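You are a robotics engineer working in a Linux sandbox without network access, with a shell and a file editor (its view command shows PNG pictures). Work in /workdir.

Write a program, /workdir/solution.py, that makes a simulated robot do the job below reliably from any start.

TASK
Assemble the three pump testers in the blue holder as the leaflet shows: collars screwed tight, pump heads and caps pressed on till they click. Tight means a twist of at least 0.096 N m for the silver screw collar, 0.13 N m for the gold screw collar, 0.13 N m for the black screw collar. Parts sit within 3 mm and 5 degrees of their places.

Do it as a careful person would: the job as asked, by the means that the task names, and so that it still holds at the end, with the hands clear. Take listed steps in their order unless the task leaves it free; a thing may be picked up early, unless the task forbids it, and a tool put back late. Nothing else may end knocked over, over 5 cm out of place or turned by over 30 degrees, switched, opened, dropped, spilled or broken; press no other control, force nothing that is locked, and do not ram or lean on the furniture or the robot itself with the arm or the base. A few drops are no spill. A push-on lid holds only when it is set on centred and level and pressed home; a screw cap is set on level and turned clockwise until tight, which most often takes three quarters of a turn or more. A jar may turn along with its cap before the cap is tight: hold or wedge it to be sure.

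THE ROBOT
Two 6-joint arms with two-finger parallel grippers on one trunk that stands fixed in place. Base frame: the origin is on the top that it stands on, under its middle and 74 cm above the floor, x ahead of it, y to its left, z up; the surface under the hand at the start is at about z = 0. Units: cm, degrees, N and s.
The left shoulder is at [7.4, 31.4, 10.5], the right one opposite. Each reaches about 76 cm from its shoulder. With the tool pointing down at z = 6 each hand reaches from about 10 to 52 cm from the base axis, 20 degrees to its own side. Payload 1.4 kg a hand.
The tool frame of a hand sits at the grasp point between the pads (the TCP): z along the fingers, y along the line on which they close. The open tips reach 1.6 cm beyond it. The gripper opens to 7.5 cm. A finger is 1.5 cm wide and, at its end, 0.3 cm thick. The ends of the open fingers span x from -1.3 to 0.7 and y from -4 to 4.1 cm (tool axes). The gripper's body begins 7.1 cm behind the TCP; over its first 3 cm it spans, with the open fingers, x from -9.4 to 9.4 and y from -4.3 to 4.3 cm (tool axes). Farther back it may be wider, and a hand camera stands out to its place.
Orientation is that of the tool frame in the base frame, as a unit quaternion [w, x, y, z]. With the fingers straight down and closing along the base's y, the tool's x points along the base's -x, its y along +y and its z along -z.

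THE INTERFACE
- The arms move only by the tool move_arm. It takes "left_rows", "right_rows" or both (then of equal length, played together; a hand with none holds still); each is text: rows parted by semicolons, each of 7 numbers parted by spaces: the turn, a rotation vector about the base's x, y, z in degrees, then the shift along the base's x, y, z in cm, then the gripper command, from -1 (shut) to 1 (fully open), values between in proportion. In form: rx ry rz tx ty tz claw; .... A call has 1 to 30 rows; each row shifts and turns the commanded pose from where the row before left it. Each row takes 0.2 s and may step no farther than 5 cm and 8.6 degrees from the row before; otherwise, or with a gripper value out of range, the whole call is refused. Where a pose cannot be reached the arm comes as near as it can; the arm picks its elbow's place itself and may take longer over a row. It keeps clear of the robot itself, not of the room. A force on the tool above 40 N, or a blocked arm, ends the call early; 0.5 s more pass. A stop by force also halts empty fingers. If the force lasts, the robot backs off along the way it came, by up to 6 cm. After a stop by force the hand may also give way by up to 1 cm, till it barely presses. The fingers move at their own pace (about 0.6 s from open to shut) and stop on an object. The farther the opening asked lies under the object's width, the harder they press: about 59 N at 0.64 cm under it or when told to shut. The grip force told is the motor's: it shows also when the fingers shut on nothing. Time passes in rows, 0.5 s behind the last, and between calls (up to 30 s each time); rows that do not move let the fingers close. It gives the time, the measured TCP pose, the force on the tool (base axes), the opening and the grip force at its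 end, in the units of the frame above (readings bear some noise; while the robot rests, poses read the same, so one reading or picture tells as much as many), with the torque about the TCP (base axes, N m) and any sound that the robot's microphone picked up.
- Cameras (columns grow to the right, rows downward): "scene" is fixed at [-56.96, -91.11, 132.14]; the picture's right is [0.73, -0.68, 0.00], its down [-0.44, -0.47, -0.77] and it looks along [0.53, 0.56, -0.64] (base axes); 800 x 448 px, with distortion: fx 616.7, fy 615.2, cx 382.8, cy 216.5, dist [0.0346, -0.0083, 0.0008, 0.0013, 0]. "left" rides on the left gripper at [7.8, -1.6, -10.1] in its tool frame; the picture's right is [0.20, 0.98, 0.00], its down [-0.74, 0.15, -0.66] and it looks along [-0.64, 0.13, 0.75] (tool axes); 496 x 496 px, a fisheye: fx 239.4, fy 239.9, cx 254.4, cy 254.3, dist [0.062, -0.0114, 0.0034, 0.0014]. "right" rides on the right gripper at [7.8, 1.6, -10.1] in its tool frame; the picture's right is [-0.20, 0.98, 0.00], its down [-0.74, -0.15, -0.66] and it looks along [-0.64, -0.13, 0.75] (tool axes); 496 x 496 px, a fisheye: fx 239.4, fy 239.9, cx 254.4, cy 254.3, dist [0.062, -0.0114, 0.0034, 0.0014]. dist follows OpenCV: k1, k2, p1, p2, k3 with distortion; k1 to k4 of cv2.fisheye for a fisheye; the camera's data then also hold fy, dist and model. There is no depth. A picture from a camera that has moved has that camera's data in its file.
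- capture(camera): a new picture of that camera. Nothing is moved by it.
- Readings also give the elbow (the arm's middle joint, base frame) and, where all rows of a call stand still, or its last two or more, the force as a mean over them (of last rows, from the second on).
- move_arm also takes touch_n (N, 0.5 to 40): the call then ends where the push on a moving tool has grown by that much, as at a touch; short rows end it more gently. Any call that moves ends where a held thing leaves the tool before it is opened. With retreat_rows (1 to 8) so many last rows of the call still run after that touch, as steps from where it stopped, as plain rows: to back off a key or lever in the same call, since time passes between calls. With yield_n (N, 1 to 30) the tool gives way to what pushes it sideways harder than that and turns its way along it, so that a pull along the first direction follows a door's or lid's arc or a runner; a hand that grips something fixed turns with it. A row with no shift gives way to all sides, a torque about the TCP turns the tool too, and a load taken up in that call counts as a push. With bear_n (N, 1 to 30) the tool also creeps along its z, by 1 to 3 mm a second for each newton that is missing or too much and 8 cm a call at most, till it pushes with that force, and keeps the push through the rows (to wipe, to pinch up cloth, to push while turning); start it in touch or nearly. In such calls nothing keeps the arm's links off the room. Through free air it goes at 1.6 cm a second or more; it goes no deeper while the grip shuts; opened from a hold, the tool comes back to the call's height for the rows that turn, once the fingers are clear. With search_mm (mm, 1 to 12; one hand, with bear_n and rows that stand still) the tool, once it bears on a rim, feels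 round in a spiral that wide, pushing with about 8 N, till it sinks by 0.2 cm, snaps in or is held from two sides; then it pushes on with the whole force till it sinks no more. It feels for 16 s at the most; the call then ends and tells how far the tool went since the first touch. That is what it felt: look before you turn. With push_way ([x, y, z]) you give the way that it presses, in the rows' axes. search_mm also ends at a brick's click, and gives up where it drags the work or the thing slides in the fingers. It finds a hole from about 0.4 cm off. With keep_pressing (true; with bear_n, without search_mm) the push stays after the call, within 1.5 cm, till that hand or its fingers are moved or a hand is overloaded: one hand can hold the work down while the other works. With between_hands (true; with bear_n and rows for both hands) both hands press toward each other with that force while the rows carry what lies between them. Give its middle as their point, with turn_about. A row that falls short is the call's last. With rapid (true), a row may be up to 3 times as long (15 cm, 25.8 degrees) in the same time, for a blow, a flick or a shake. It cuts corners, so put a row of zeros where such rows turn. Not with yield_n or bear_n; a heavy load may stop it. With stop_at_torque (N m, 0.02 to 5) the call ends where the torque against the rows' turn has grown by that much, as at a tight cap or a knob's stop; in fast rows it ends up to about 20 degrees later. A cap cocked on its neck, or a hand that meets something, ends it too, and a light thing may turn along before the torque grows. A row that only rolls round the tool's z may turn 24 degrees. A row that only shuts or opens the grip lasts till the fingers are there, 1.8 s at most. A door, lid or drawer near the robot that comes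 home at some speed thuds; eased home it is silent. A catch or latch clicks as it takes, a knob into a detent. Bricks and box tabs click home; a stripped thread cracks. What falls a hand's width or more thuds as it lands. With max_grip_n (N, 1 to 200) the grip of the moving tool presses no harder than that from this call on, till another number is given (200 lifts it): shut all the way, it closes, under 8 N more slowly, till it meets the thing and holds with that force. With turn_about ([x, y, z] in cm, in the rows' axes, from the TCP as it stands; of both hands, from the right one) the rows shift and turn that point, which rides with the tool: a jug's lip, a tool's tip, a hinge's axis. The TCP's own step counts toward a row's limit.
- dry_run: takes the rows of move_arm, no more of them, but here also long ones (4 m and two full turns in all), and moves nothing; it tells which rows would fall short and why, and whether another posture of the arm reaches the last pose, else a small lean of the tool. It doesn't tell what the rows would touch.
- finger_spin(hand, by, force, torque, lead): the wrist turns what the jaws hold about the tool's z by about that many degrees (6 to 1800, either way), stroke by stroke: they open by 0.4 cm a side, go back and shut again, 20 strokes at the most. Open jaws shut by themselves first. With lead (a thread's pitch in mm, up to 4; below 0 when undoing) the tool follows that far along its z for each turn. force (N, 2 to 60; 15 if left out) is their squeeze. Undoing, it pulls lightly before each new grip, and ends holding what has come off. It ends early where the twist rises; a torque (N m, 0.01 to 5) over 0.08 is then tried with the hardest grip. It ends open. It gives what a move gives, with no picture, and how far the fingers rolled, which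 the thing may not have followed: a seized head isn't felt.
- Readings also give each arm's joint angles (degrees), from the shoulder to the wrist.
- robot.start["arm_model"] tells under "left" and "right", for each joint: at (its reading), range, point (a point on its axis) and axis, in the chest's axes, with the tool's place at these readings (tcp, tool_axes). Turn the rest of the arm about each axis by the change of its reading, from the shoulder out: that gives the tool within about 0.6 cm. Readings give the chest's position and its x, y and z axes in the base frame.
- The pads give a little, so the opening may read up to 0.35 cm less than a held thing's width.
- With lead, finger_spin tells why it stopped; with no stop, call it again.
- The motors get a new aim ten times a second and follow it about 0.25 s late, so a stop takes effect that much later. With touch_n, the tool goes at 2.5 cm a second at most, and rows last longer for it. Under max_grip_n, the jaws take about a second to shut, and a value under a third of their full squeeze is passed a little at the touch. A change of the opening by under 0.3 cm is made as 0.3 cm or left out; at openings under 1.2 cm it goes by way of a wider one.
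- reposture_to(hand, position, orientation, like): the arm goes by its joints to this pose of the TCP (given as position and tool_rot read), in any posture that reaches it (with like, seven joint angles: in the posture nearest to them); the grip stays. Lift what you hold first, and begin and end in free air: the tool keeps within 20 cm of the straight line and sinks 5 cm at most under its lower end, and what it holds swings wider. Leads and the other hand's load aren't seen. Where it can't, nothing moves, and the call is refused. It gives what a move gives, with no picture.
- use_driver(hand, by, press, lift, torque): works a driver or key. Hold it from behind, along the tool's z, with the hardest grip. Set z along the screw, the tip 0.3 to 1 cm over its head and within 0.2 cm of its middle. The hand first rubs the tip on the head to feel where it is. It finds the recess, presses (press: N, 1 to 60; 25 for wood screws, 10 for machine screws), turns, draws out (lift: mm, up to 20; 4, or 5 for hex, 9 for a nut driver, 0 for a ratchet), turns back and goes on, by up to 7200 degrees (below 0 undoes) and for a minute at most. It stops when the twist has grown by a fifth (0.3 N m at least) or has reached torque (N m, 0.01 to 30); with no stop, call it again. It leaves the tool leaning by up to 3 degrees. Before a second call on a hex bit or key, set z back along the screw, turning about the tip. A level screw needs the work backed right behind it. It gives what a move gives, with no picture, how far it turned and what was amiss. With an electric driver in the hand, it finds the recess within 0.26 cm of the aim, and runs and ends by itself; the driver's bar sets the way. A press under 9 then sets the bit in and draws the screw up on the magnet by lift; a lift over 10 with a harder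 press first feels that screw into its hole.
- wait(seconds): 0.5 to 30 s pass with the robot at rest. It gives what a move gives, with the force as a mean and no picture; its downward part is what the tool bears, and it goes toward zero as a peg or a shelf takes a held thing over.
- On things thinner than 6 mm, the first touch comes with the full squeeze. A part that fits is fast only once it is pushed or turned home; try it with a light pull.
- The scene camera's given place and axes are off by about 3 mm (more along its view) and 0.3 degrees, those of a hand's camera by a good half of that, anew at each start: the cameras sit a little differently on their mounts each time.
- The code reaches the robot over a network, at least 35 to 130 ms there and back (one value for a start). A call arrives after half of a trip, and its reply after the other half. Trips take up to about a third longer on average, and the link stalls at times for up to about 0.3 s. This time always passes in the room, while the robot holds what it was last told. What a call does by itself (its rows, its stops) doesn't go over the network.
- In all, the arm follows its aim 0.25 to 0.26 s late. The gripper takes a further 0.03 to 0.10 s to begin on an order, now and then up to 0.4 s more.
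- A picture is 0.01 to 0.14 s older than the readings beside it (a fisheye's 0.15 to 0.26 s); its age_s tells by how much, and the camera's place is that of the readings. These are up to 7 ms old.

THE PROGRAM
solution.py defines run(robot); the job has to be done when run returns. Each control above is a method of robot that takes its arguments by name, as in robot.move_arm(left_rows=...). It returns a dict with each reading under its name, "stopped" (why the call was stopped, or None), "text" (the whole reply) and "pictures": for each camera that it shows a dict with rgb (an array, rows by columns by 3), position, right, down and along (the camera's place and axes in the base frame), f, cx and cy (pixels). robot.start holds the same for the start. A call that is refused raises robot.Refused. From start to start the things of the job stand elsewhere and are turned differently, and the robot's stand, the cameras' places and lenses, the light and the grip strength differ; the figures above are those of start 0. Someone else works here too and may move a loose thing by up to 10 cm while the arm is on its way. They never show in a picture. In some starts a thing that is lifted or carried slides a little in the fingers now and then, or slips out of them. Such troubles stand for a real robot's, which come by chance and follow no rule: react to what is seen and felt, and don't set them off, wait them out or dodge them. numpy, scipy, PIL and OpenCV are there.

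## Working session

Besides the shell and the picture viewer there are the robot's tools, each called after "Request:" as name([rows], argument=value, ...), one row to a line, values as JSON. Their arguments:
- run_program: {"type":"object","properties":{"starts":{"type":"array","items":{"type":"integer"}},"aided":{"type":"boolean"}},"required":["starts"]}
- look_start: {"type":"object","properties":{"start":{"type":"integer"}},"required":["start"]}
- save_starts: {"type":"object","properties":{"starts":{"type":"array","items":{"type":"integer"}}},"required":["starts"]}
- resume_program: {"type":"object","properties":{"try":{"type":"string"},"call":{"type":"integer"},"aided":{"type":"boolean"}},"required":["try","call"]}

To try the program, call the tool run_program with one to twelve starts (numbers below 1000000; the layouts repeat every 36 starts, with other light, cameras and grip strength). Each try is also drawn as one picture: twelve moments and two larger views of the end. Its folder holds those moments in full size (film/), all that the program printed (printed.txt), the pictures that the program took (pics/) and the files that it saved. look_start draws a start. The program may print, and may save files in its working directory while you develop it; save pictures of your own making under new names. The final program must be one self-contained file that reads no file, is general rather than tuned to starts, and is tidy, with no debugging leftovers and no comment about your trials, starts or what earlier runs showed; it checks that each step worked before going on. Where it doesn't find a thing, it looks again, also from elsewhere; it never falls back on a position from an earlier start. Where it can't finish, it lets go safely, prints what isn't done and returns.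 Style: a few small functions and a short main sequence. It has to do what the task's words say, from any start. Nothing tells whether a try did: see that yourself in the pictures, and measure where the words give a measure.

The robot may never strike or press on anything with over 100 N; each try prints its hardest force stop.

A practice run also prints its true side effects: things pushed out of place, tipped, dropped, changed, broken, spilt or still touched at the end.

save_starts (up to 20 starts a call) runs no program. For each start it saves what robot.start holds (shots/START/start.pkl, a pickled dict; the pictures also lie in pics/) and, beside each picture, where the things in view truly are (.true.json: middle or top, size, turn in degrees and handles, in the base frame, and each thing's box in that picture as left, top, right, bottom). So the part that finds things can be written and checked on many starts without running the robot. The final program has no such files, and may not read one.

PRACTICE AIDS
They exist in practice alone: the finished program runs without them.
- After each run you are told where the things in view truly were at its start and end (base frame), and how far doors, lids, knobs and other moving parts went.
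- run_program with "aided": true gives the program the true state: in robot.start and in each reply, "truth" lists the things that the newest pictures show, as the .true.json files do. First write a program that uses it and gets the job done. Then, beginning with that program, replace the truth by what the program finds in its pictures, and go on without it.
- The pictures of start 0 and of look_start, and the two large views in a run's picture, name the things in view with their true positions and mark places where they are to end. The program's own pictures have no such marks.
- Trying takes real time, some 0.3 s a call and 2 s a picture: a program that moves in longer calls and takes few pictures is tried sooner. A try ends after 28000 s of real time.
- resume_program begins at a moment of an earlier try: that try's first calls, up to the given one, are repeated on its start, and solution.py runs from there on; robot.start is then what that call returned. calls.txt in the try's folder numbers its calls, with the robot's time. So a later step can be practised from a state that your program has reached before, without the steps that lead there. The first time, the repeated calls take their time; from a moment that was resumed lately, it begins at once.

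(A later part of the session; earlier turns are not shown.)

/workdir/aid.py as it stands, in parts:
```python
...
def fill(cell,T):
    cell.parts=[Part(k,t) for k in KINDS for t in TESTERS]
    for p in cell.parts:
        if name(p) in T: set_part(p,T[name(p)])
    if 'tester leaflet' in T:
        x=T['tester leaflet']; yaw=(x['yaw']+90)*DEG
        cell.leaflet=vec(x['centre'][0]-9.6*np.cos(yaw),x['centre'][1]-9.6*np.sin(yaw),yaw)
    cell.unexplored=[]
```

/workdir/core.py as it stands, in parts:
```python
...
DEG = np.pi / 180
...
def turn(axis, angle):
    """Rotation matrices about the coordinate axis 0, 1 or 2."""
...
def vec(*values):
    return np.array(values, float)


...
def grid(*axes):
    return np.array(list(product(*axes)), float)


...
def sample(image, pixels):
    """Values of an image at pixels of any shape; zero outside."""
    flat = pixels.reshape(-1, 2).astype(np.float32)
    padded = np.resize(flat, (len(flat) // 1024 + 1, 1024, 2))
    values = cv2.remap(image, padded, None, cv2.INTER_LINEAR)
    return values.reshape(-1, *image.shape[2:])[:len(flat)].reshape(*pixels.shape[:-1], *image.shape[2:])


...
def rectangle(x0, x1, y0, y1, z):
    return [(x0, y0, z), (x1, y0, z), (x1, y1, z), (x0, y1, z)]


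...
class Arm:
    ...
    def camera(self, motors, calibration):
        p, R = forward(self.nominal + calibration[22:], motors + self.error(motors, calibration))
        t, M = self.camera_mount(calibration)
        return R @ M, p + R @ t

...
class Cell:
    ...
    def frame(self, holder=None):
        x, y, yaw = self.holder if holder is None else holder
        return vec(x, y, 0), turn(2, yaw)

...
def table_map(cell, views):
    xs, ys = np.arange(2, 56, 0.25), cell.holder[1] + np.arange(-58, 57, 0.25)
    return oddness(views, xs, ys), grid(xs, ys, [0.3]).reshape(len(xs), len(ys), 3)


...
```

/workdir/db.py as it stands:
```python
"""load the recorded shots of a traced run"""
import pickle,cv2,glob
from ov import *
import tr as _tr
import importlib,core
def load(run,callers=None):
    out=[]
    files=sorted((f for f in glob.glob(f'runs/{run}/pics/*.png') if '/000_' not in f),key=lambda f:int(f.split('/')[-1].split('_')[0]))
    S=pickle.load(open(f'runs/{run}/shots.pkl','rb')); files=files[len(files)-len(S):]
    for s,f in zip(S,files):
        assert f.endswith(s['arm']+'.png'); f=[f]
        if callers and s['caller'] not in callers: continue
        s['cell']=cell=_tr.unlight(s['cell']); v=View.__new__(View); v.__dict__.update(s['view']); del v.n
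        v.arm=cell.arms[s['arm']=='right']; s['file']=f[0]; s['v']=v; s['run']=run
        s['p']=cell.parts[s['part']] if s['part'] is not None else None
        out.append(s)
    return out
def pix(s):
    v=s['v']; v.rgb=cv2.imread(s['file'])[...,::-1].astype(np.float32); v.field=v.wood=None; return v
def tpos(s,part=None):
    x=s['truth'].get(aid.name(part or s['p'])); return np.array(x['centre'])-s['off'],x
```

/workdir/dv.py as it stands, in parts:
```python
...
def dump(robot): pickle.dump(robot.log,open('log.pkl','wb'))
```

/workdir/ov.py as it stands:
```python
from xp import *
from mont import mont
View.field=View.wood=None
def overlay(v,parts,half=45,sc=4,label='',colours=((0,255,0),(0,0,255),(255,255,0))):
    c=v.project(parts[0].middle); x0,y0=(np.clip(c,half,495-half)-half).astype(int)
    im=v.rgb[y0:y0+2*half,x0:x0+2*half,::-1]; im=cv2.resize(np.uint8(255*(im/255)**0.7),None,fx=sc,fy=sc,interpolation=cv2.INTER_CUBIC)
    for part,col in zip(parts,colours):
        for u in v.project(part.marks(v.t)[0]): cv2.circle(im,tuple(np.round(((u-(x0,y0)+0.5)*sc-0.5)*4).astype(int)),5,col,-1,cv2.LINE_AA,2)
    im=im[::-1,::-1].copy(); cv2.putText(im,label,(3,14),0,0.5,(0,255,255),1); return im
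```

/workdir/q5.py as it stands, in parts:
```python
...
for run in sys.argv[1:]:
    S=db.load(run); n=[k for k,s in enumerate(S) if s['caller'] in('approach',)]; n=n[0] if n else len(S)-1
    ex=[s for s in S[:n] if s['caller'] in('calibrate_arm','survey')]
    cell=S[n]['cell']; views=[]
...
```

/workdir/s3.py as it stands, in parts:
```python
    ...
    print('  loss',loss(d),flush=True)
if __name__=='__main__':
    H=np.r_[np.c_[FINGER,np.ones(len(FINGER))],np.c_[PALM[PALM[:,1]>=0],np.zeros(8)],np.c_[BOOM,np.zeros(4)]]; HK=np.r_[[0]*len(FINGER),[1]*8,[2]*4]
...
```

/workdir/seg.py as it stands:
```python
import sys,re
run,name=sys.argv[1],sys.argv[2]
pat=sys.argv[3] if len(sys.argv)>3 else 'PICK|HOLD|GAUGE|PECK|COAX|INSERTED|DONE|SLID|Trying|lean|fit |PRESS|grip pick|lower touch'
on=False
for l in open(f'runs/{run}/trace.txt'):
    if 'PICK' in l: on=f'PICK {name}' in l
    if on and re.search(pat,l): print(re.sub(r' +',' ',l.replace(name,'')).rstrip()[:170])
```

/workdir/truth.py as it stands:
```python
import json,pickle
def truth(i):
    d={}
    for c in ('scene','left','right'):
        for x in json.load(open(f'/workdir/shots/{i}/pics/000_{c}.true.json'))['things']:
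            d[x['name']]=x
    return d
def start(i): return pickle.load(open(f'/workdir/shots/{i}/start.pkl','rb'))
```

```bash
cd /workdir && cat q5.py; cat > s15.py <<'EOF'
import db,sys,time
from db import *
def survey_cell(run):
    S=load(run); k=[i for i,s in enumerate(S) if s['caller']=='approach']; k=k[0] if k else len(S)-1
    cell=S[k]['cell']; off=S[k]['off']; V=[]
    for s in S[:k]:
        if s['caller'] in('survey','calibrate_arm') and s['cell'].leaflet is None:
            v=pix(s); v.arm=cell.arms[s['arm']=='right']; v.R,v.t=v.arm.camera(v.motors,v.arm.calibration); V.append(v)
    cell.views=V
    return cell,off,S[k]['truth']
if __name__=='__main__':
    ims=[]
    for run in sys.argv[1:]:
        cell,off,T=survey_cell(run)
        odd,pts=table_map(cell,cell.views)
        im=cv2.cvtColor(np.uint8(np.clip(odd/0.5,0,1)*255),cv2.COLOR_GRAY2BGR); im=cv2.resize(im,None,fx=2,fy=2)
        def px(p): return tuple(np.int32(8*(p[:2]-pts[0,0,:2])[::-1]))
        p,R=cell.frame(cell.leaflet)
        cv2.polylines(im,[np.array([px(p+R@c) for c in np.array(rectangle(0,19.3,-21,21,0))])],True,(0,0,255))
        for s in(1,-1): cv2.polylines(im,[np.array([px(c-off) for c in np.array(rectangle(2.4,9.6,20*s,40*s,0))])],True,(0,255,0))
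        ims.append(im[::-1,::-1].copy()); cv2.putText(ims[-1],run,(3,14),0,0.5,(0,255,255),1)
    cv2.imwrite('v/b.png',np.vstack(ims))
EOF
python3 s15.py 038_start71 037_start57 037_start50
```

```text
"""regression of find_parts on recorded explorations"""
import db,sys,time,importlib.util
from db import *
import core
np.set_printoptions(precision=2,suppress=True,linewidth=200)
for run in sys.argv[1:]:
    S=db.load(run); n=[k for k,s in enumerate(S) if s['caller'] in('approach',)]; n=n[0] if n else len(S)-1
    ex=[s for s in S[:n] if s['caller'] in('calibrate_arm','survey')]
    cell=S[n]['cell']; views=[]
    for s in ex:
        v=db.pix(s); v.arm=cell.arms[s['arm']=='right']; v.R,v.t=v.arm.camera(v.motors,v.arm.calibration); views.append(v)
    if '41' in run: views=views[:25]
    parts=[p for p in cell.parts if p.kind!='pump']
    for p in parts: p.p=None
    rec={}
    ls=core.linear_sum_assignment
    def spy(s,maximize): rec['s']=s; rec['a']=ls(s,maximize=True); return rec['a']
    core.linear_sum_assignment=spy
    t=time.time(); core.find_parts(cell,parts,views); core.linear_sum_assignment=ls
    s=rec['s']; rest=np.delete(s,rec['a'][1],1)
    out=[]
    for i,j in zip(*rec['a']):
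        p=parts[i]; x=S[n]['truth'].get(aid.name(p)); e=-1 if p.p is None or not x else core.norm(np.array(x['centre'])-S[n]['off']-p.middle)
        out.append(f'{s[i,j]:.2f}/{rest[i].max() if rest.size else 0:.2f}'+(f'({p} ERR {e:.1f})' if not 0<=e<0.9 else ''))
    print(run,len(views),f'{time.time()-t:.0f}s',*out,flush=True)
```

View /workdir/v/b.png

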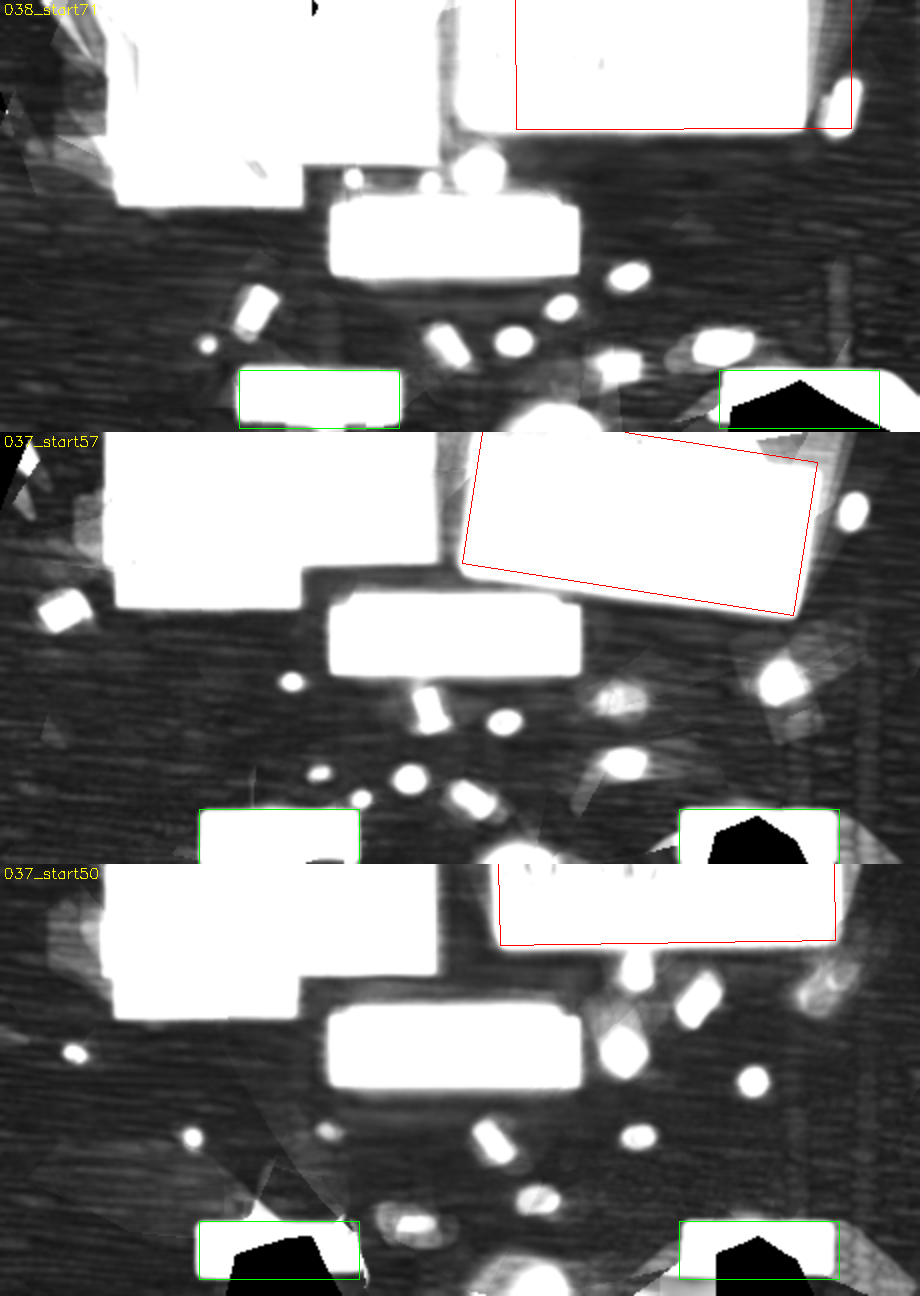

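```bash
cd /workdir && cat > s16.py <<'EOF'
import db,sys,time,os
from db import *
from s15 import survey_cell
from truth import truth
out={}
for r in sorted(glob.glob('runs/03[3578]_start*')):
    run=r[5:]
    try: cell,off,T=survey_cell(run)
    except Exception as e: print(run,repr(e)); continue
    if not cell.views: continue
    odd,pts=table_map(cell,cell.views)
    TT=dict(truth(int(run.split('start')[1])%36)); TT.update(T)
    out[run]=(odd,pts[0,0],cell.holder,off,TT.get('tester leaflet'),cell.leaflet)
pickle.dump(out,open('s16.pkl','wb')); print(len(out))
EOF
time python3 s16.py
```

```text
36
real	0m29.764s
user	0m29.223s
sys	0m0.716s
```

```bash
cd /workdir && cat > s17.py <<'EOF'
import pickle
from core import *
np.set_printoptions(precision=1,suppress=True,linewidth=200)
D=pickle.load(open('s16.pkl','rb'))
for run,(odd,corner,holder,off,x,old) in D.items():
    def level(poses,xs, ys):
        at = grid(xs, ys, [0]) @ turn(2, -poses[:, 2]) + poses[:, None] * vec(1, 1, 0)
        return np.minimum(sample(odd, 4 * (at - corner)[..., 1::-1]), 0.5).mean(1)
    poses = grid(np.arange(2, 20, 0.4), np.arange(-32, -15, 0.5), np.arange(-12, 12.1, 1) * DEG) + holder
    width = np.arange(-20.8, 21, 1.3); depth=(0.5,2,3.5,5)
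    sc=2*level(poses,(-0.7, 1), width)-level(poses,[-2.3],width)+0.5*(level(poses,depth,(-20.3,20.3))-level(poses,depth,(-22.5,22.5)))
    new=poses[sc.argmax()]
    sh=grid(np.arange(-3,3.01,0.1),[0],[0]); ys=np.r_[21:40:1.5,-39:-20:1.5]
    s=sh[np.argmax(level(sh,(9.3,9.0),ys)-level(sh,(10.1,10.4),ys)),0]
    if x:
        yaw=(x['yaw']+90)*DEG; t=vec(x['centre'][0]-9.6*np.cos(yaw),x['centre'][1]-9.6*np.sin(yaw),yaw)-off
        print(run,'rel',(t-holder)/vec(1,1,DEG),'old',(old-t)/vec(1,1,DEG),'new',(new-t)/vec(1,1,DEG),'stand %.1f'%(s+off[0]))
    else: print(run,old,new,'stand %.1f'%(s+off[0]))
EOF
time python3 s17.py
```

```text
033_start41 rel [ 12.7 -22.5  -0.2] old [ 0.1  0.5 -0.8] new [ 0.5  0.5 -0.8] stand 0.1
033_start44 rel [ 12.9 -21.4   0.1] old [-0.1 -0.1 -0.1] new [ 0.3 -0.1 -0.1] stand 0.1
033_start62 rel [ 10.5 -20.8  -0.2] old [ 0.3  0.3 -0.8] new [ 0.3 -0.2  0.2] stand 0.0
033_start67 rel [ 12.2 -23.    0. ] old [-0.2  0.5 -0. ] new [ 0.2  0.  -0. ] stand 0.3
033_start72 rel [ 12.9 -29.3   2. ] old [-0.1  0.3  0. ] new [0.3 0.3 0. ] stand 0.3
033_start73 rel [  6.3 -22.3  -1.9] old [ 0.9  0.8 -2.1] new [ 0.9  0.3 -2.1] stand 0.1
033_start74 rel [ 11.6 -22.9   2.9] old [-0.  -0.1  1.1] new [ 0.4 -0.1  0.1] stand 0.2
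033_start75 rel [ 12.4 -22.9   1.1] old [-0.  -0.1 -0.1] new [-0.   0.4 -0.1] stand 0.2
033_start76 rel [ 13.1 -26.4  -0.2] old [-0.3  0.4  0.2] new [0.1 0.4 0.2] stand 0.2
033_start79 rel [ 10.  -26.6   0.9] old [ 0.4  1.1 -0.9] new [ 0.4  0.6 -0.9] stand 0.1
033_start81 rel [ 12.9 -21.5   2. ] old [-0.1  0.   0. ] new [0.3 0.  0. ] stand 0.2
033_start84 rel [  8.8 -22.9   4. ] old [ 0.4 -0.1 -1. ] new [ 0.4 -0.1 -0. ] stand 0.2
037_start50 rel [ 13.  -26.6   1.1] old [-0.2  0.1 -0.1] new [ 0.2  0.1 -0.1] stand 0.0
037_start51 rel [ 13.3 -25.    1. ] old [-0.5 -0.   1. ] new [-0.1 -0.   1. ] stand 0.1
037_start53 rel [ 13.3 -27.    1.9] old [-0.1  0.   1.1] new [0.3 0.  0.1] stand 0.2
037_start54 rel [ 12.8 -21.   -2. ] old [-0. -0.  0.] new [-0. -0.  0.] stand 0.1
037_start56 rel [ 12.2 -23.    0.1] old [-0.2  0.5 -0.1] new [ 0.2  0.  -0.1] stand 0.1
037_start57 rel [  4.9 -21.8  -7.1] old [ 0.7  0.3 -1.9] new [ 0.7 -0.2 -0.9] stand 0.0
037_start58 rel [ 12.2 -23.    0.1] old [-0.2  0.  -0.1] new [ 0.2  0.  -0.1] stand 0.2
037_start59 rel [ 12.8 -24.2  -0.1] old [0.  0.7 0.1] new [0.4 0.2 0.1] stand -0.0
037_start62 rel [ 10.5 -20.8  -0.2] old [ 0.3  0.3 -0.8] new [ 0.3 -0.2  0.2] stand 0.2
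037_start75 rel [ 12.4 -22.9   1.1] old [-0.  -0.1 -0.1] new [-0.   0.4 -0.1] stand -0.0
037_start84 rel [  8.8 -22.9   4. ] old [ 0.4  0.4 -1. ] new [ 0.4 -0.1  0. ] stand 0.1
037_start88 rel [ 11.8 -23.    2.1] old [ 0.2  0.  -0.1] new [ 0.2  0.  -0.1] stand 0.1
038_start60 rel [ 13.9 -22.3  -0.1] old [-0.3  0.3  0.1] new [0.1 0.3 0.1] stand -0.0
038_start61 rel [ 12.5 -22.5   0. ] old [-0.5  0.  -0. ] new [-0.1  0.  -0. ] stand 0.1
038_start63 rel [ 13.5 -28.1  -1.1] old [-0.3  0.1  0.1] new [0.1 0.1 0.1] stand 0.2
038_start64 rel [ 13.8 -26.   -0.1] old [-0.2  0.5  0.1] new [0.2 0.  1.1] stand -0.2
038_start65 rel [ 12.7 -23.8  -0.1] old [-0.3  0.3  0.1] new [ 0.1  0.3 -0.9] stand 0.1
038_start66 rel [ 11.7 -22.4   1.9] old [-0.1  0.4 -1.9] new [ 0.3 -0.1  0.1] stand 0.2
038_start68 rel [ 12.6 -21.8   1.1] old [-0.2 -0.2 -0.1] new [ 0.2 -0.2 -0.1] stand 0.0
038_start69 rel [  8.5 -25.    3. ] old [ 0.3  0.  -1. ] new [0.3 0.  0. ] stand -0.0
038_start70 rel [ 12.9 -23.6   0.1] old [-0.1  0.1 -0.1] new [ 0.3  0.1 -0.1] stand 0.3
038_start71 rel [ 13.4 -22.6  -0. ] old [-0.2 -5.9  0. ] new [0.2 0.6 0. ] stand 0.1
038_start93 rel [  4.9 -21.8  -7.1] old [ 0.7  0.3 -1.9] new [ 0.7 -0.2 -0.9] stand 0.1
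038_start98 rel [ 10.5 -20.8  -0.2] old [ 0.3 -0.2  0.2] new [ 0.3 -0.2  0.2] stand 0.2
real	0m4.343s
user	0m4.064s
sys	0m0.819s
```

```bash
cd /workdir && grep "holder \|PICK serum head" runs/038_start98/trace.txt | cut -c1-170; grep leave runs/038_start98/trace.txt | awk '{print $4,$5,$6}' | sort | uniq -c; python3 seg.py 038_start69 "serum head" 'PICK|fit|Trying|settle app|travel|REGAIN|line|SEARCH|FOUND' | head -40;  python3 seg.py 038_start70 "cleanser head" 'PICK|fit|Trying|settle app|travel|REGAIN|line|SEARCH|FOUND' | head -16
```

```text
[5 7] look find_holder left
[8 10] look find_holder right
[124 144] holder [30.9  18.17  0.  ] off [ 0.7  -0.17  0.  ] leaflet [41.7  -2.83  0.  ] 28
    488 serum head 0
[851 1362] PICK left at [35. 22.18 0.8 ] grasp 0 pitch -35 spin 210 score 0.25 T-B [ 0.24 -0.25 0. ] tilt 0/0
[853 1395] travel right [ 18.17 -47.58 22.16] miss [-0.05 -0.17 -0.06] q [-53.61 -42.71 119.14 58.14 90.31 0.7 ]
[856 1406] travel left [34.55 21.92 5.84] miss [-0.24 0.35 -0.22] q [-40.4 -6.04 140.58 32.51 59.18 112.4 ]
[858 1407] fit locate score 0.72 paint 0.73 moved [ 0.48 -0.08 0. ] rot [0. 0. 0.] T-B [-0.25 -0.17 0. ] (along -0.30 across 0.02) tilt 0/0
[859 1409] settle approach [35.04 21.85 5.84] miss [-0.2 0.21 0.05] rot [-0.09 -0.16 -0.43] lines 1 bias [-0.14 -1. 0.52 0.53 -0.12 0.34]
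[864 1422] settle approach [35.04 21.85 1.84] miss [-0.33 0.15 -0.69] rot [-0.26 1.44 0.13] lines 5 bias [0.94 0.75 1. 0.01 1. 0.3 ]
[864 1422] Trying again: the fingers are held up on their way to the .
[865 1424] line lift [35.35 21.7 7.02] f 0 miss [ 0.6 -0.52 2.12] rot [-0.19 -3.71 -0.49] F [ 0.7 -0.4 -1.1] w 2.71
[865 1424] REGAIN lift [-1.09 -2.58 -1.28 0.84 -2.3 -0.1 ]
[866 1426] PICK right at [35.48 22.1 0.8 ] grasp 1 pitch -35 spin 172 score 0.13 RELAY [18.97 -0.63 0.8 ] T-B [-0.35 -0.07 0. ] tilt 0/0
[869 1464] travel left [18.63 47.58 22.51] miss [0.29 0.26 0.61] q [ 54.22 -42.87 120.11 56.88 89.99 -0.4 ]
[869 1464] Trying again: no free way for the right arm.
[869 1464] PICK right at [35.48 22.1 0.8 ] grasp 1 pitch -20 spin 180 score 0.09 RELAY [ 18.6 -11.3 0.8] T-B [-0.35 -0.07 0. ] tilt 0/0
[872 1503] travel right [35.17 21.91 6.27] miss [ 0.36 -0.19 -0.81] q [ 67.65 58.01 37.6 65.09 101.81 -111.8 ]
[874 1504] fit locate score 0.06 paint 0.03 moved [-1.37 -1.56 0. ] rot [0. 0. 0.] T-B [1.02 1.49 0. ] (along 1.03 across -1.44) tilt 0/0
[874 1504] Trying again: the is not where it was.
[875 1506] line lift [34.86 22.09 8.23] f 0 miss [-0.09 -0.36 0.24] rot [-0.62 0.24 0.22] F [4. 8.7 1.4] w 2.84
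[875 1506] SEARCH
[878 1519] travel right [ 18.17 -47.58 22.16] miss [-0.42 0.22 -0.46] q [-53.48 -42.62 119.07 56.69 90.18 0.4 ]
[880 1522] travel left [32.86 20.44 19.44] miss [0.09 0.19 0.06] q [-18.86 1.77 86.89 80.22 88.67 -16.39]
[884 1526] travel left [34.83 14.2 19.91] miss [ 0.21 -0.15 -0.13] q [-33.3 5.07 82.39 79.81 69.4 -59.2 ]
[888 1529] travel left [35.06 28.95 16.22] miss [-0.05 0.02 0.06] q [-1.9 -1.61 97.88 68.8 96.2 19.5 ]
[892 1534] travel left [32.94 27.05 14.48] miss [-0.53 0.15 -0.36] q [ -2.4 -1.58 100.63 77.91 82.69 -79. ]
[896 1540] travel left [39.08 36.76 23.46] miss [0.21 0.23 0.8 ] q [ 24.08 -3.78 90.97 66.06 127.51 47.6 ]
[900 1544] travel left [27.43 33.83 23.02] miss [-0.66 0.06 -0.21] q [ 8.78 -20.77 98.61 77.17 86.22 -12.31]
[904 1547] travel left [39.88 32.43 24.45] miss [ 0.28 -0.22 -0.17] q [ 4.32 7.88 68.5 82.02 88.69 -6.1 ]
[908 1551] travel left [46.42 49.58 14.58] miss [ 0.25 -0.08 -0.58] q [ 27.75 31.53 57.48 73.75 104.32 39.3 ]
[910 1552] FOUND [35. 22.18 0.8 ] T-B [ 0.14 -0.15 0. ] tilt 0/0
[910 1552] PICK left at [35. 22.18 0.8 ] grasp 0 pitch -30 spin 210 score 0.15 T-B [ 0.14 -0.15 0. ] tilt 0/0
[913 1591] travel left [34.61 21.96 5.88] miss [ 0.22 -0.14 0.19] q [-37.62 -7.11 139.37 36.08 64.31 114.21]
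[915 1592] fit locate score 0.69 paint 0.69 moved [ 0.35 -0.08 0. ] rot [0. 0. 0.] T-B [-0.21 -0.07 0. ] (along -0.22 across -0.05) tilt 0/0
[916 1594] settle approach [34.96 21.88 5.88] miss [-0.03 0.08 0.01] rot [ 0.34 0.22 -0.01] lines 1 bias [ 0.03 0.1 -0.15 0.41 -0.12 0.07]
[921 1607] settle approach [34.96 21.88 1.88] miss [-0.12 0.01 -0.65] rot [-0.62 0.98 -0.03] lines 5 bias [ 1. 1. 0.93 -1. 1. 0.52]
[924 1610] fit measure_hold score 0.51 paint 0.53 moved [-0.09 -0.1 0. ] rot [0. 0. 0.] T-B [-0.34 -0.1 -0.02] (along -0.34 across -0.08) tilt 1/1
[925 1612] line lift [35.38 21.42 6.51] f 0 miss [ 0.36 -0.04 1.74] rot [ 1.14 -2.43 0.21] F [-2.1 3.7 -1.7] w 1.39
[925 1612] REGAIN lift [-1.1 -1.7 -1.55 2.32 -2.62 -0.8 ]
[928 1617] travel left [31.9 6.35 15.49] miss [-0.08 0.06 0.08] q [-62.58 12.61 94.71 73.7 61.1 86.2 ]
[930 1621] settle gauge [31.9 6.35 14.79] miss [-0.14 0.11 -0.08] rot [-0.03 0.22 -0.14] lines 1 bias [-0.04 -0.36 0.54 -0.17 0.21 0.12]
[933 1625] settle touch_down [31.97 6.93 15.15] miss [0.04 0.05 0.2 ] rot [-0.02 -0.16 0.23] lines 1 bias [-0.02 -0.37 0.35 0.03 0.14 0.02]
[938 1634] line touch_down [31.97 6.93 14.85] f 0 miss [-0.04 -0.14 0.31] rot [-0.1 -0.07 0.18] F [-0.5 1.6 -1.4] w 1.39
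[833 1282] PICK right at [5.75 1.27 0.8 ] grasp 0 pitch -35 spin 15 score 0.35 T-B [0.74 0.45 0. ] tilt 0/0
[855 1319] travel right [6.25 1.41 5.84] miss [-0.77 0.12 -1.09] q [70.42 29.69 91.89 74.7 62.98 49.8 ]
[857 1320] fit locate score 0.73 paint 0.81 moved [0.6 0.36 0. ] rot [0. 0. 0.] T-B [0.15 0.09 0. ] (along -0.17 across 0.05) tilt 0/0
[858 1323] settle approach [6.84 1.76 5.84] miss [-0.15 0.12 -0.35] rot [ 0.36 -0.72 0.01] lines 1 bias [ 0.39 -1. 1. -0.98 0.32 0.66]
[859 1324] settle approach [6.84 1.76 1.84] miss [-0.13 -0.02 -4.25] rot [ 0.02 -0.53 -0.05] lines 1 bias [ 0.39 -1. 1. -0.98 0.32 0.66]
[859 1324] Trying again: the fingers are held up on their way to the .
[860 1326] line lift [ 6.98 1.79 10.59] f 0 miss [0.05 0.07 0.22] rot [ 0.5 -0.68 0.13] F [1.3 2.5 0.3] w 3.04
[860 1326] REGAIN lift [ 0.13 -0.52 -0.25 -0.04 0.43 0.2 ]
[862 1328] PICK right at [6.35 1.63 0.8 ] grasp 0 pitch -30 spin 7 score 0.45 T-B [0.15 0.09 0. ] tilt 0/0
[901 1328] Trying again: no free way for the right arm.
[902 1333] line lift [ 7.1 1.68 11.68] f 0 miss [ 0.03 -0.14 0.09] rot [-0.49 -0.07 -0.19] F [ 0.7 0.3 -0.3] w 3.04
[905 1333] PICK left at [6.35 1.63 0.8 ] grasp 0 pitch -35 spin 7 score 0.42 RELAY [26.93 14.85 0.8 ] T-B [0.15 0.09 0. ] tilt 0/0
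[907 1370] travel right [ 19.34 -47.49 21.89] miss [-0.15 -0.3 -0.15] q [-54.67 -42.2 118.29 52.79 89.38 0.41]
[909 1375] travel left [6.86 1.7 5.84] miss [-0.25 -0.15 -0.35] q [-60.12 15.98 114.2 63.61 123.12 -66.3 ]
[911 1376] fit locate score 0.88 paint 0.79 moved [-0.4 0.55 0. ] rot [0. 0. 0.] T-B [ 0.55 -0.45 0. ] (along -0.49 across -0.52) tilt 0/0
[912 1378] settle approach [6.45 2.24 5.84] miss [ 0. 0.08 -0.15] rot [0.07 0.32 0.06] lines 1 bias [ 0.18 0.26 0.25 -0.18 0.2 0.21]
```

```bash
cd /workdir && P='PICK|HOLD|GAUGE|PECK|COAX|INSERTED|SLID|Trying|lean|lower touch|fit |grip pick'; python3 seg.py 038_start68 "serum collar" "$P" | cut -c1-120
```

```text
[423 668] PICK left at [11.75 -2.57 0.9 ] grasp 0 pitch 15 spin 22 score 0.99 T-B [0.02 0.35 0. ] tilt 0/0
[427 676] fit locate score 0.53 paint 0.62 moved [0.35 0.48 0. ] rot [0. 0. 0.] T-B [-0.32 -0.13 0. ] (along 0.35 across
[431 686] grip pick (0, 55) w 2.57 f 60.0
[433 687] fit measure_hold score 0.52 paint 0.53 moved [0.46 0.22 0. ] rot [0. 0. 0.] T-B [-0.75 -0.42 -0. ] (along 0.85
[433 687] HOLD held [0.29 0.03 2.28] T-B [-0.38 -0.27 -0.15] (along 0.45 across -0.10) tilt 0/0
[442 699] lean [ 0.16 -2.23]
[448 711] lower touch_down -> 3.32 at [-0.06 -0.24 3.32] F [ 1.4 -0.4 6.9] TRUE [0.63 0.63 3.9 ] tilt 2
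[455 724] lower touch_down -> 3.30 at [ 0.05 -0.3 3.3 ] F [ 1.6 -0.1 5.8] TRUE [0.65 0.94 3.9 ] tilt 3
[462 737] lower touch_down -> 2.68 at [ 0.01 -0.02 2.68] F [ 0.3 -0.5 0.4] TRUE [0.64 0.49 3.2 ] tilt 2
[464 740] GAUGE e -0.61 TRUE [0.45 0.07 4.5 ] tilt 1
[468 748] PECK gate 2.70 -> -0.82 True at [-0.06 -0.06] TRUE [ 0.3 -0.33 1.9 ] tilt 1
[472 757] PECK gate 1.50 -> 0.06 False at [-0.07 -0.09] TRUE [ 0.3 -0.34 1.5 ] tilt 2
[476 764] PECK gate 1.50 -> 0.04 False at [ 0.03 -0.01] TRUE [ 0.43 -0.29 1.5 ] tilt 2
[480 772] PECK gate 1.50 -> 0.06 False at [ 0.05 -0.02] TRUE [ 0.34 -0.24 1.5 ] tilt 1
[484 779] PECK gate 1.50 -> 0.05 False at [-0.13 0.05] TRUE [ 0.24 -0.22 1.5 ] tilt 2
[488 786] PECK gate 1.50 -> 0.06 False at [ 0.12 -0.03] TRUE [ 0.34 -0.25 1.5 ] tilt 2
[492 794] PECK gate 1.50 -> 0.04 False at [-0.13 -0.13] TRUE [ 0.17 -0.4 1.5 ] tilt 2
[496 802] PECK gate 1.50 -> 0.06 False at [0.1 0.16] TRUE [ 0.41 -0.08 1.5 ] tilt 2
[500 809] PECK gate 1.50 -> 0.04 False at [ 0.02 -0.07] TRUE [ 0.3 -0.33 1.5 ] tilt 1
[504 816] PECK gate 1.50 -> 0.05 False at [-0.27 -0.04] TRUE [ 0.07 -0.35 1.5 ] tilt 2
[508 824] PECK gate 1.50 -> 0.06 False at [ 0.04 -0.07] TRUE [ 0.3 -0.33 1.5 ] tilt 1
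[512 831] PECK gate 1.50 -> 0.08 False at [ 0.2 -0.08] TRUE [ 0.43 -0.28 1.6 ] tilt 1
[516 839] PECK gate 1.50 -> 0.05 False at [-0.05 0.07] TRUE [ 0.24 -0.22 1.5 ] tilt 2
[521 848] PECK gate 1.50 -> 0.09 False at [-0.06 -0.26] TRUE [ 0.22 -0.52 1.6 ] tilt 1
[525 856] PECK gate 1.50 -> 0.09 False at [-0.09 0.03] TRUE [ 0.24 -0.22 1.5 ] tilt 2
[530 866] PECK gate 1.50 -> 0.10 False at [0.25 0.14] TRUE [ 0.5 -0.1 1.6] tilt 2
[535 876] PECK gate 1.50 -> 0.06 False at [-0.22 0.13] TRUE [ 0.15 -0.17 1.5 ] tilt 2
[539 883] PECK gate 1.50 -> 0.11 False at [ 0.14 -0.19] TRUE [ 0.48 -0.41 1.6 ] tilt 1
[543 890] PECK gate 1.50 -> 0.05 False at [-0.25 -0.17] TRUE [ 0.04 -0.45 1.5 ] tilt 2
[544 892] INSERTED False left e -0.61 at [-0.59 -0.38 1.34] hops 18 TRUE [ 0.04 -0.42 1.9 ] tilt 2
[553 902] lean [-1.06 -0.71]
[559 914] lower touch_down -> 3.41 at [-0.29 -0.09 3.41] F [-1.2 1.2 5.7] TRUE [0.39 0.89 3.9 ] tilt 1
[566 927] lower touch_down -> 3.42 at [-0.24 -0.24 3.42] F [0. 0. 7.2] TRUE [0.37 1.17 3.9 ] tilt 2
[573 940] lower touch_down -> 3.41 at [-0.2 -0.14 3.41] F [ 0.9 -0.5 7.9] TRUE [0.41 0.55 3.9 ] tilt 1
[575 943] GAUGE e -0.51 TRUE [ 0.46 -0. 4.5 ] tilt 1
[580 953] PECK gate 2.70 -> -0.99 True at [-0.02 -0.1 ] TRUE [ 0.31 -0.2 1.7 ] tilt 1
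[583 959] PECK gate 1.50 -> 0.05 False at [-0.16 -0.06] TRUE [ 0.18 -0.15 1.5 ] tilt 1
[587 966] PECK gate 1.50 -> 0.06 False at [-0.07 -0.07] TRUE [ 0.31 -0.21 1.5 ] tilt 1
[592 976] PECK gate 1.50 -> 0.05 False at [-0.01 -0.04] TRUE [ 0.31 -0.2 1.5 ] tilt 1
[597 986] PECK gate 1.50 -> 0.07 False at [0.07 0. ] TRUE [ 0.4 -0.17 1.5 ] tilt 1
[602 996] PECK gate 1.50 -> 0.06 False at [ 0.05 -0.14] TRUE [ 0.44 -0.27 1.5 ] tilt 1
[606 1003] PECK gate 1.50 -> 0.06 False at [0.01 0.18] TRUE [0.42 0.05 1.5 ] tilt 1
[610 1011] PECK gate 1.50 -> 0.08 False at [ 0.16 -0.09] TRUE [ 0.5 -0.14 1.5 ] tilt 1
[615 1021] PECK gate 1.50 -> 0.05 False at [-0.18 0.18] TRUE [0.2 0.06 1.5 ] tilt 1
[619 1028] PECK gate 1.50 -> 0.06 False at [0.07 0.08] TRUE [ 0.46 -0.04 1.5 ] tilt 1
[623 1036] PECK gate 1.50 -> 0.05 False at [-0.05 -0.02] TRUE [ 0.27 -0.12 1.5 ] tilt 1
[627 1043] PECK gate 1.50 -> 0.04 False at [-0.26 -0.14] TRUE [ 0.09 -0.19 1.5 ] tilt 1
[631 1051] PECK gate 1.50 -> 0.05 False at [0.11 0. ] TRUE [ 0.5 -0.13 1.5 ] tilt 1
[635 1058] PECK gate 1.50 -> 0.05 False at [ 0.1 -0.1] TRUE [ 0.4 -0.17 1.5 ] tilt 1
[639 1066] PECK gate 1.50 -> 0.06 False at [ 0.08 -0.08] TRUE [ 0.4 -0.18 1.5 ] tilt 1
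[643 1073] PECK gate 1.50 -> 0.07 False at [0.18 0.02] TRUE [ 0.5 -0.13 1.5 ] tilt 1
[647 1080] PECK gate 1.50 -> 0.04 False at [ 0.01 -0.16] TRUE [ 0.35 -0.29 1.5 ] tilt 1
[653 1092] PECK gate 1.50 -> -0.82 True at [-0.33 0.2 ] TRUE [0.01 0.01 0.6 ] tilt 1
[654 1094] INSERTED True left e -0.51 at [-0.59 0.17 0.13] hops 34 TRUE [0.01 0. 0.6 ] tilt 1
[714 1188] fit shows score 0.43 paint 0.53 moved [0.1 0.07 0. ] rot [0. 0. 0.] T-B [ 0.05 -0.23 -0.17] (along -0.23 acro
```

```bash
cd /workdir && grep -l "slipped" runs/*/printed.txt | while read f; do echo $f $(grep -h slipped $f | head -3); done; ls runs | cut -d_ -f1 | uniq -c | tail -14 | xargs; grep -h -c SLID runs/03[78]*/trace.txt | xargs; for k in pump head cap bottle; do for t in serum foundation cleanser; do echo $k $t $(grep -h -A12 "PICK $t $k" runs/03[78]*/trace.txt | grep "grip pick" | awk '{print $8}' | sort -n | xargs); done; done | head -6
```

```text
runs/030_start37/printed.txt [1032 1813] Trying again: the serum cap slipped out of the fingers.
runs/030_start62/printed.txt [1050 1871] Trying again: the serum cap slipped out of the fingers.
1 025 1 026 4 027 1 028 1 029 2 030 6 031 9 032 12 033 3 034 12 035 1 036 12 037 12 038
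0 0 0 1 0 0 1 1 0 1 0 1 0 1 0 0 0 2 0 0 0 0 0 0
pump serum 1.04 1.04 1.04 1.05 1.05 1.05 1.05 1.05 1.05 1.06 1.06 1.06 1.06 1.06 1.06 1.06 1.06 1.06 1.06 1.07 1.08 1.1 1.12 1.56 1.56
pump foundation 1.04 1.04 1.04 1.04 1.05 1.05 1.05 1.05 1.05 1.06 1.06 1.06 1.06 1.06 1.06 1.06 1.06 1.06 1.06 1.06 1.08 1.09 1.1 1.85 1.85
pump cleanser 1.04 1.04 1.04 1.04 1.05 1.05 1.05 1.05 1.05 1.06 1.06 1.06 1.06 1.06 1.06 1.06 1.06 1.06 1.08 1.09 1.1 1.1 1.12 2.11
head serum 0.33 0.33 0.34 1.3 1.35 1.35 1.35 1.36 1.36 1.36 1.36 1.36 1.37 1.37 1.37 1.37 1.38 1.38 1.39 1.39 1.39 1.4 1.4 1.4 1.41 1.56 1.57
head foundation 1.48 1.49 1.49 1.5 1.5 1.51 1.51 1.51 1.51 1.51 1.51 1.52 1.52 1.52 1.52 1.52 1.52 1.52 1.52 1.52 1.52 1.52 1.53 1.53 1.54
head cleanser 1.62 1.62 1.63 1.64 1.64 1.64 1.64 1.64 1.65 1.65 1.65 1.65 1.65 1.65 1.65 1.66 1.66 1.66 1.66 1.66 1.67 1.67 1.68 1.68 1.73
```

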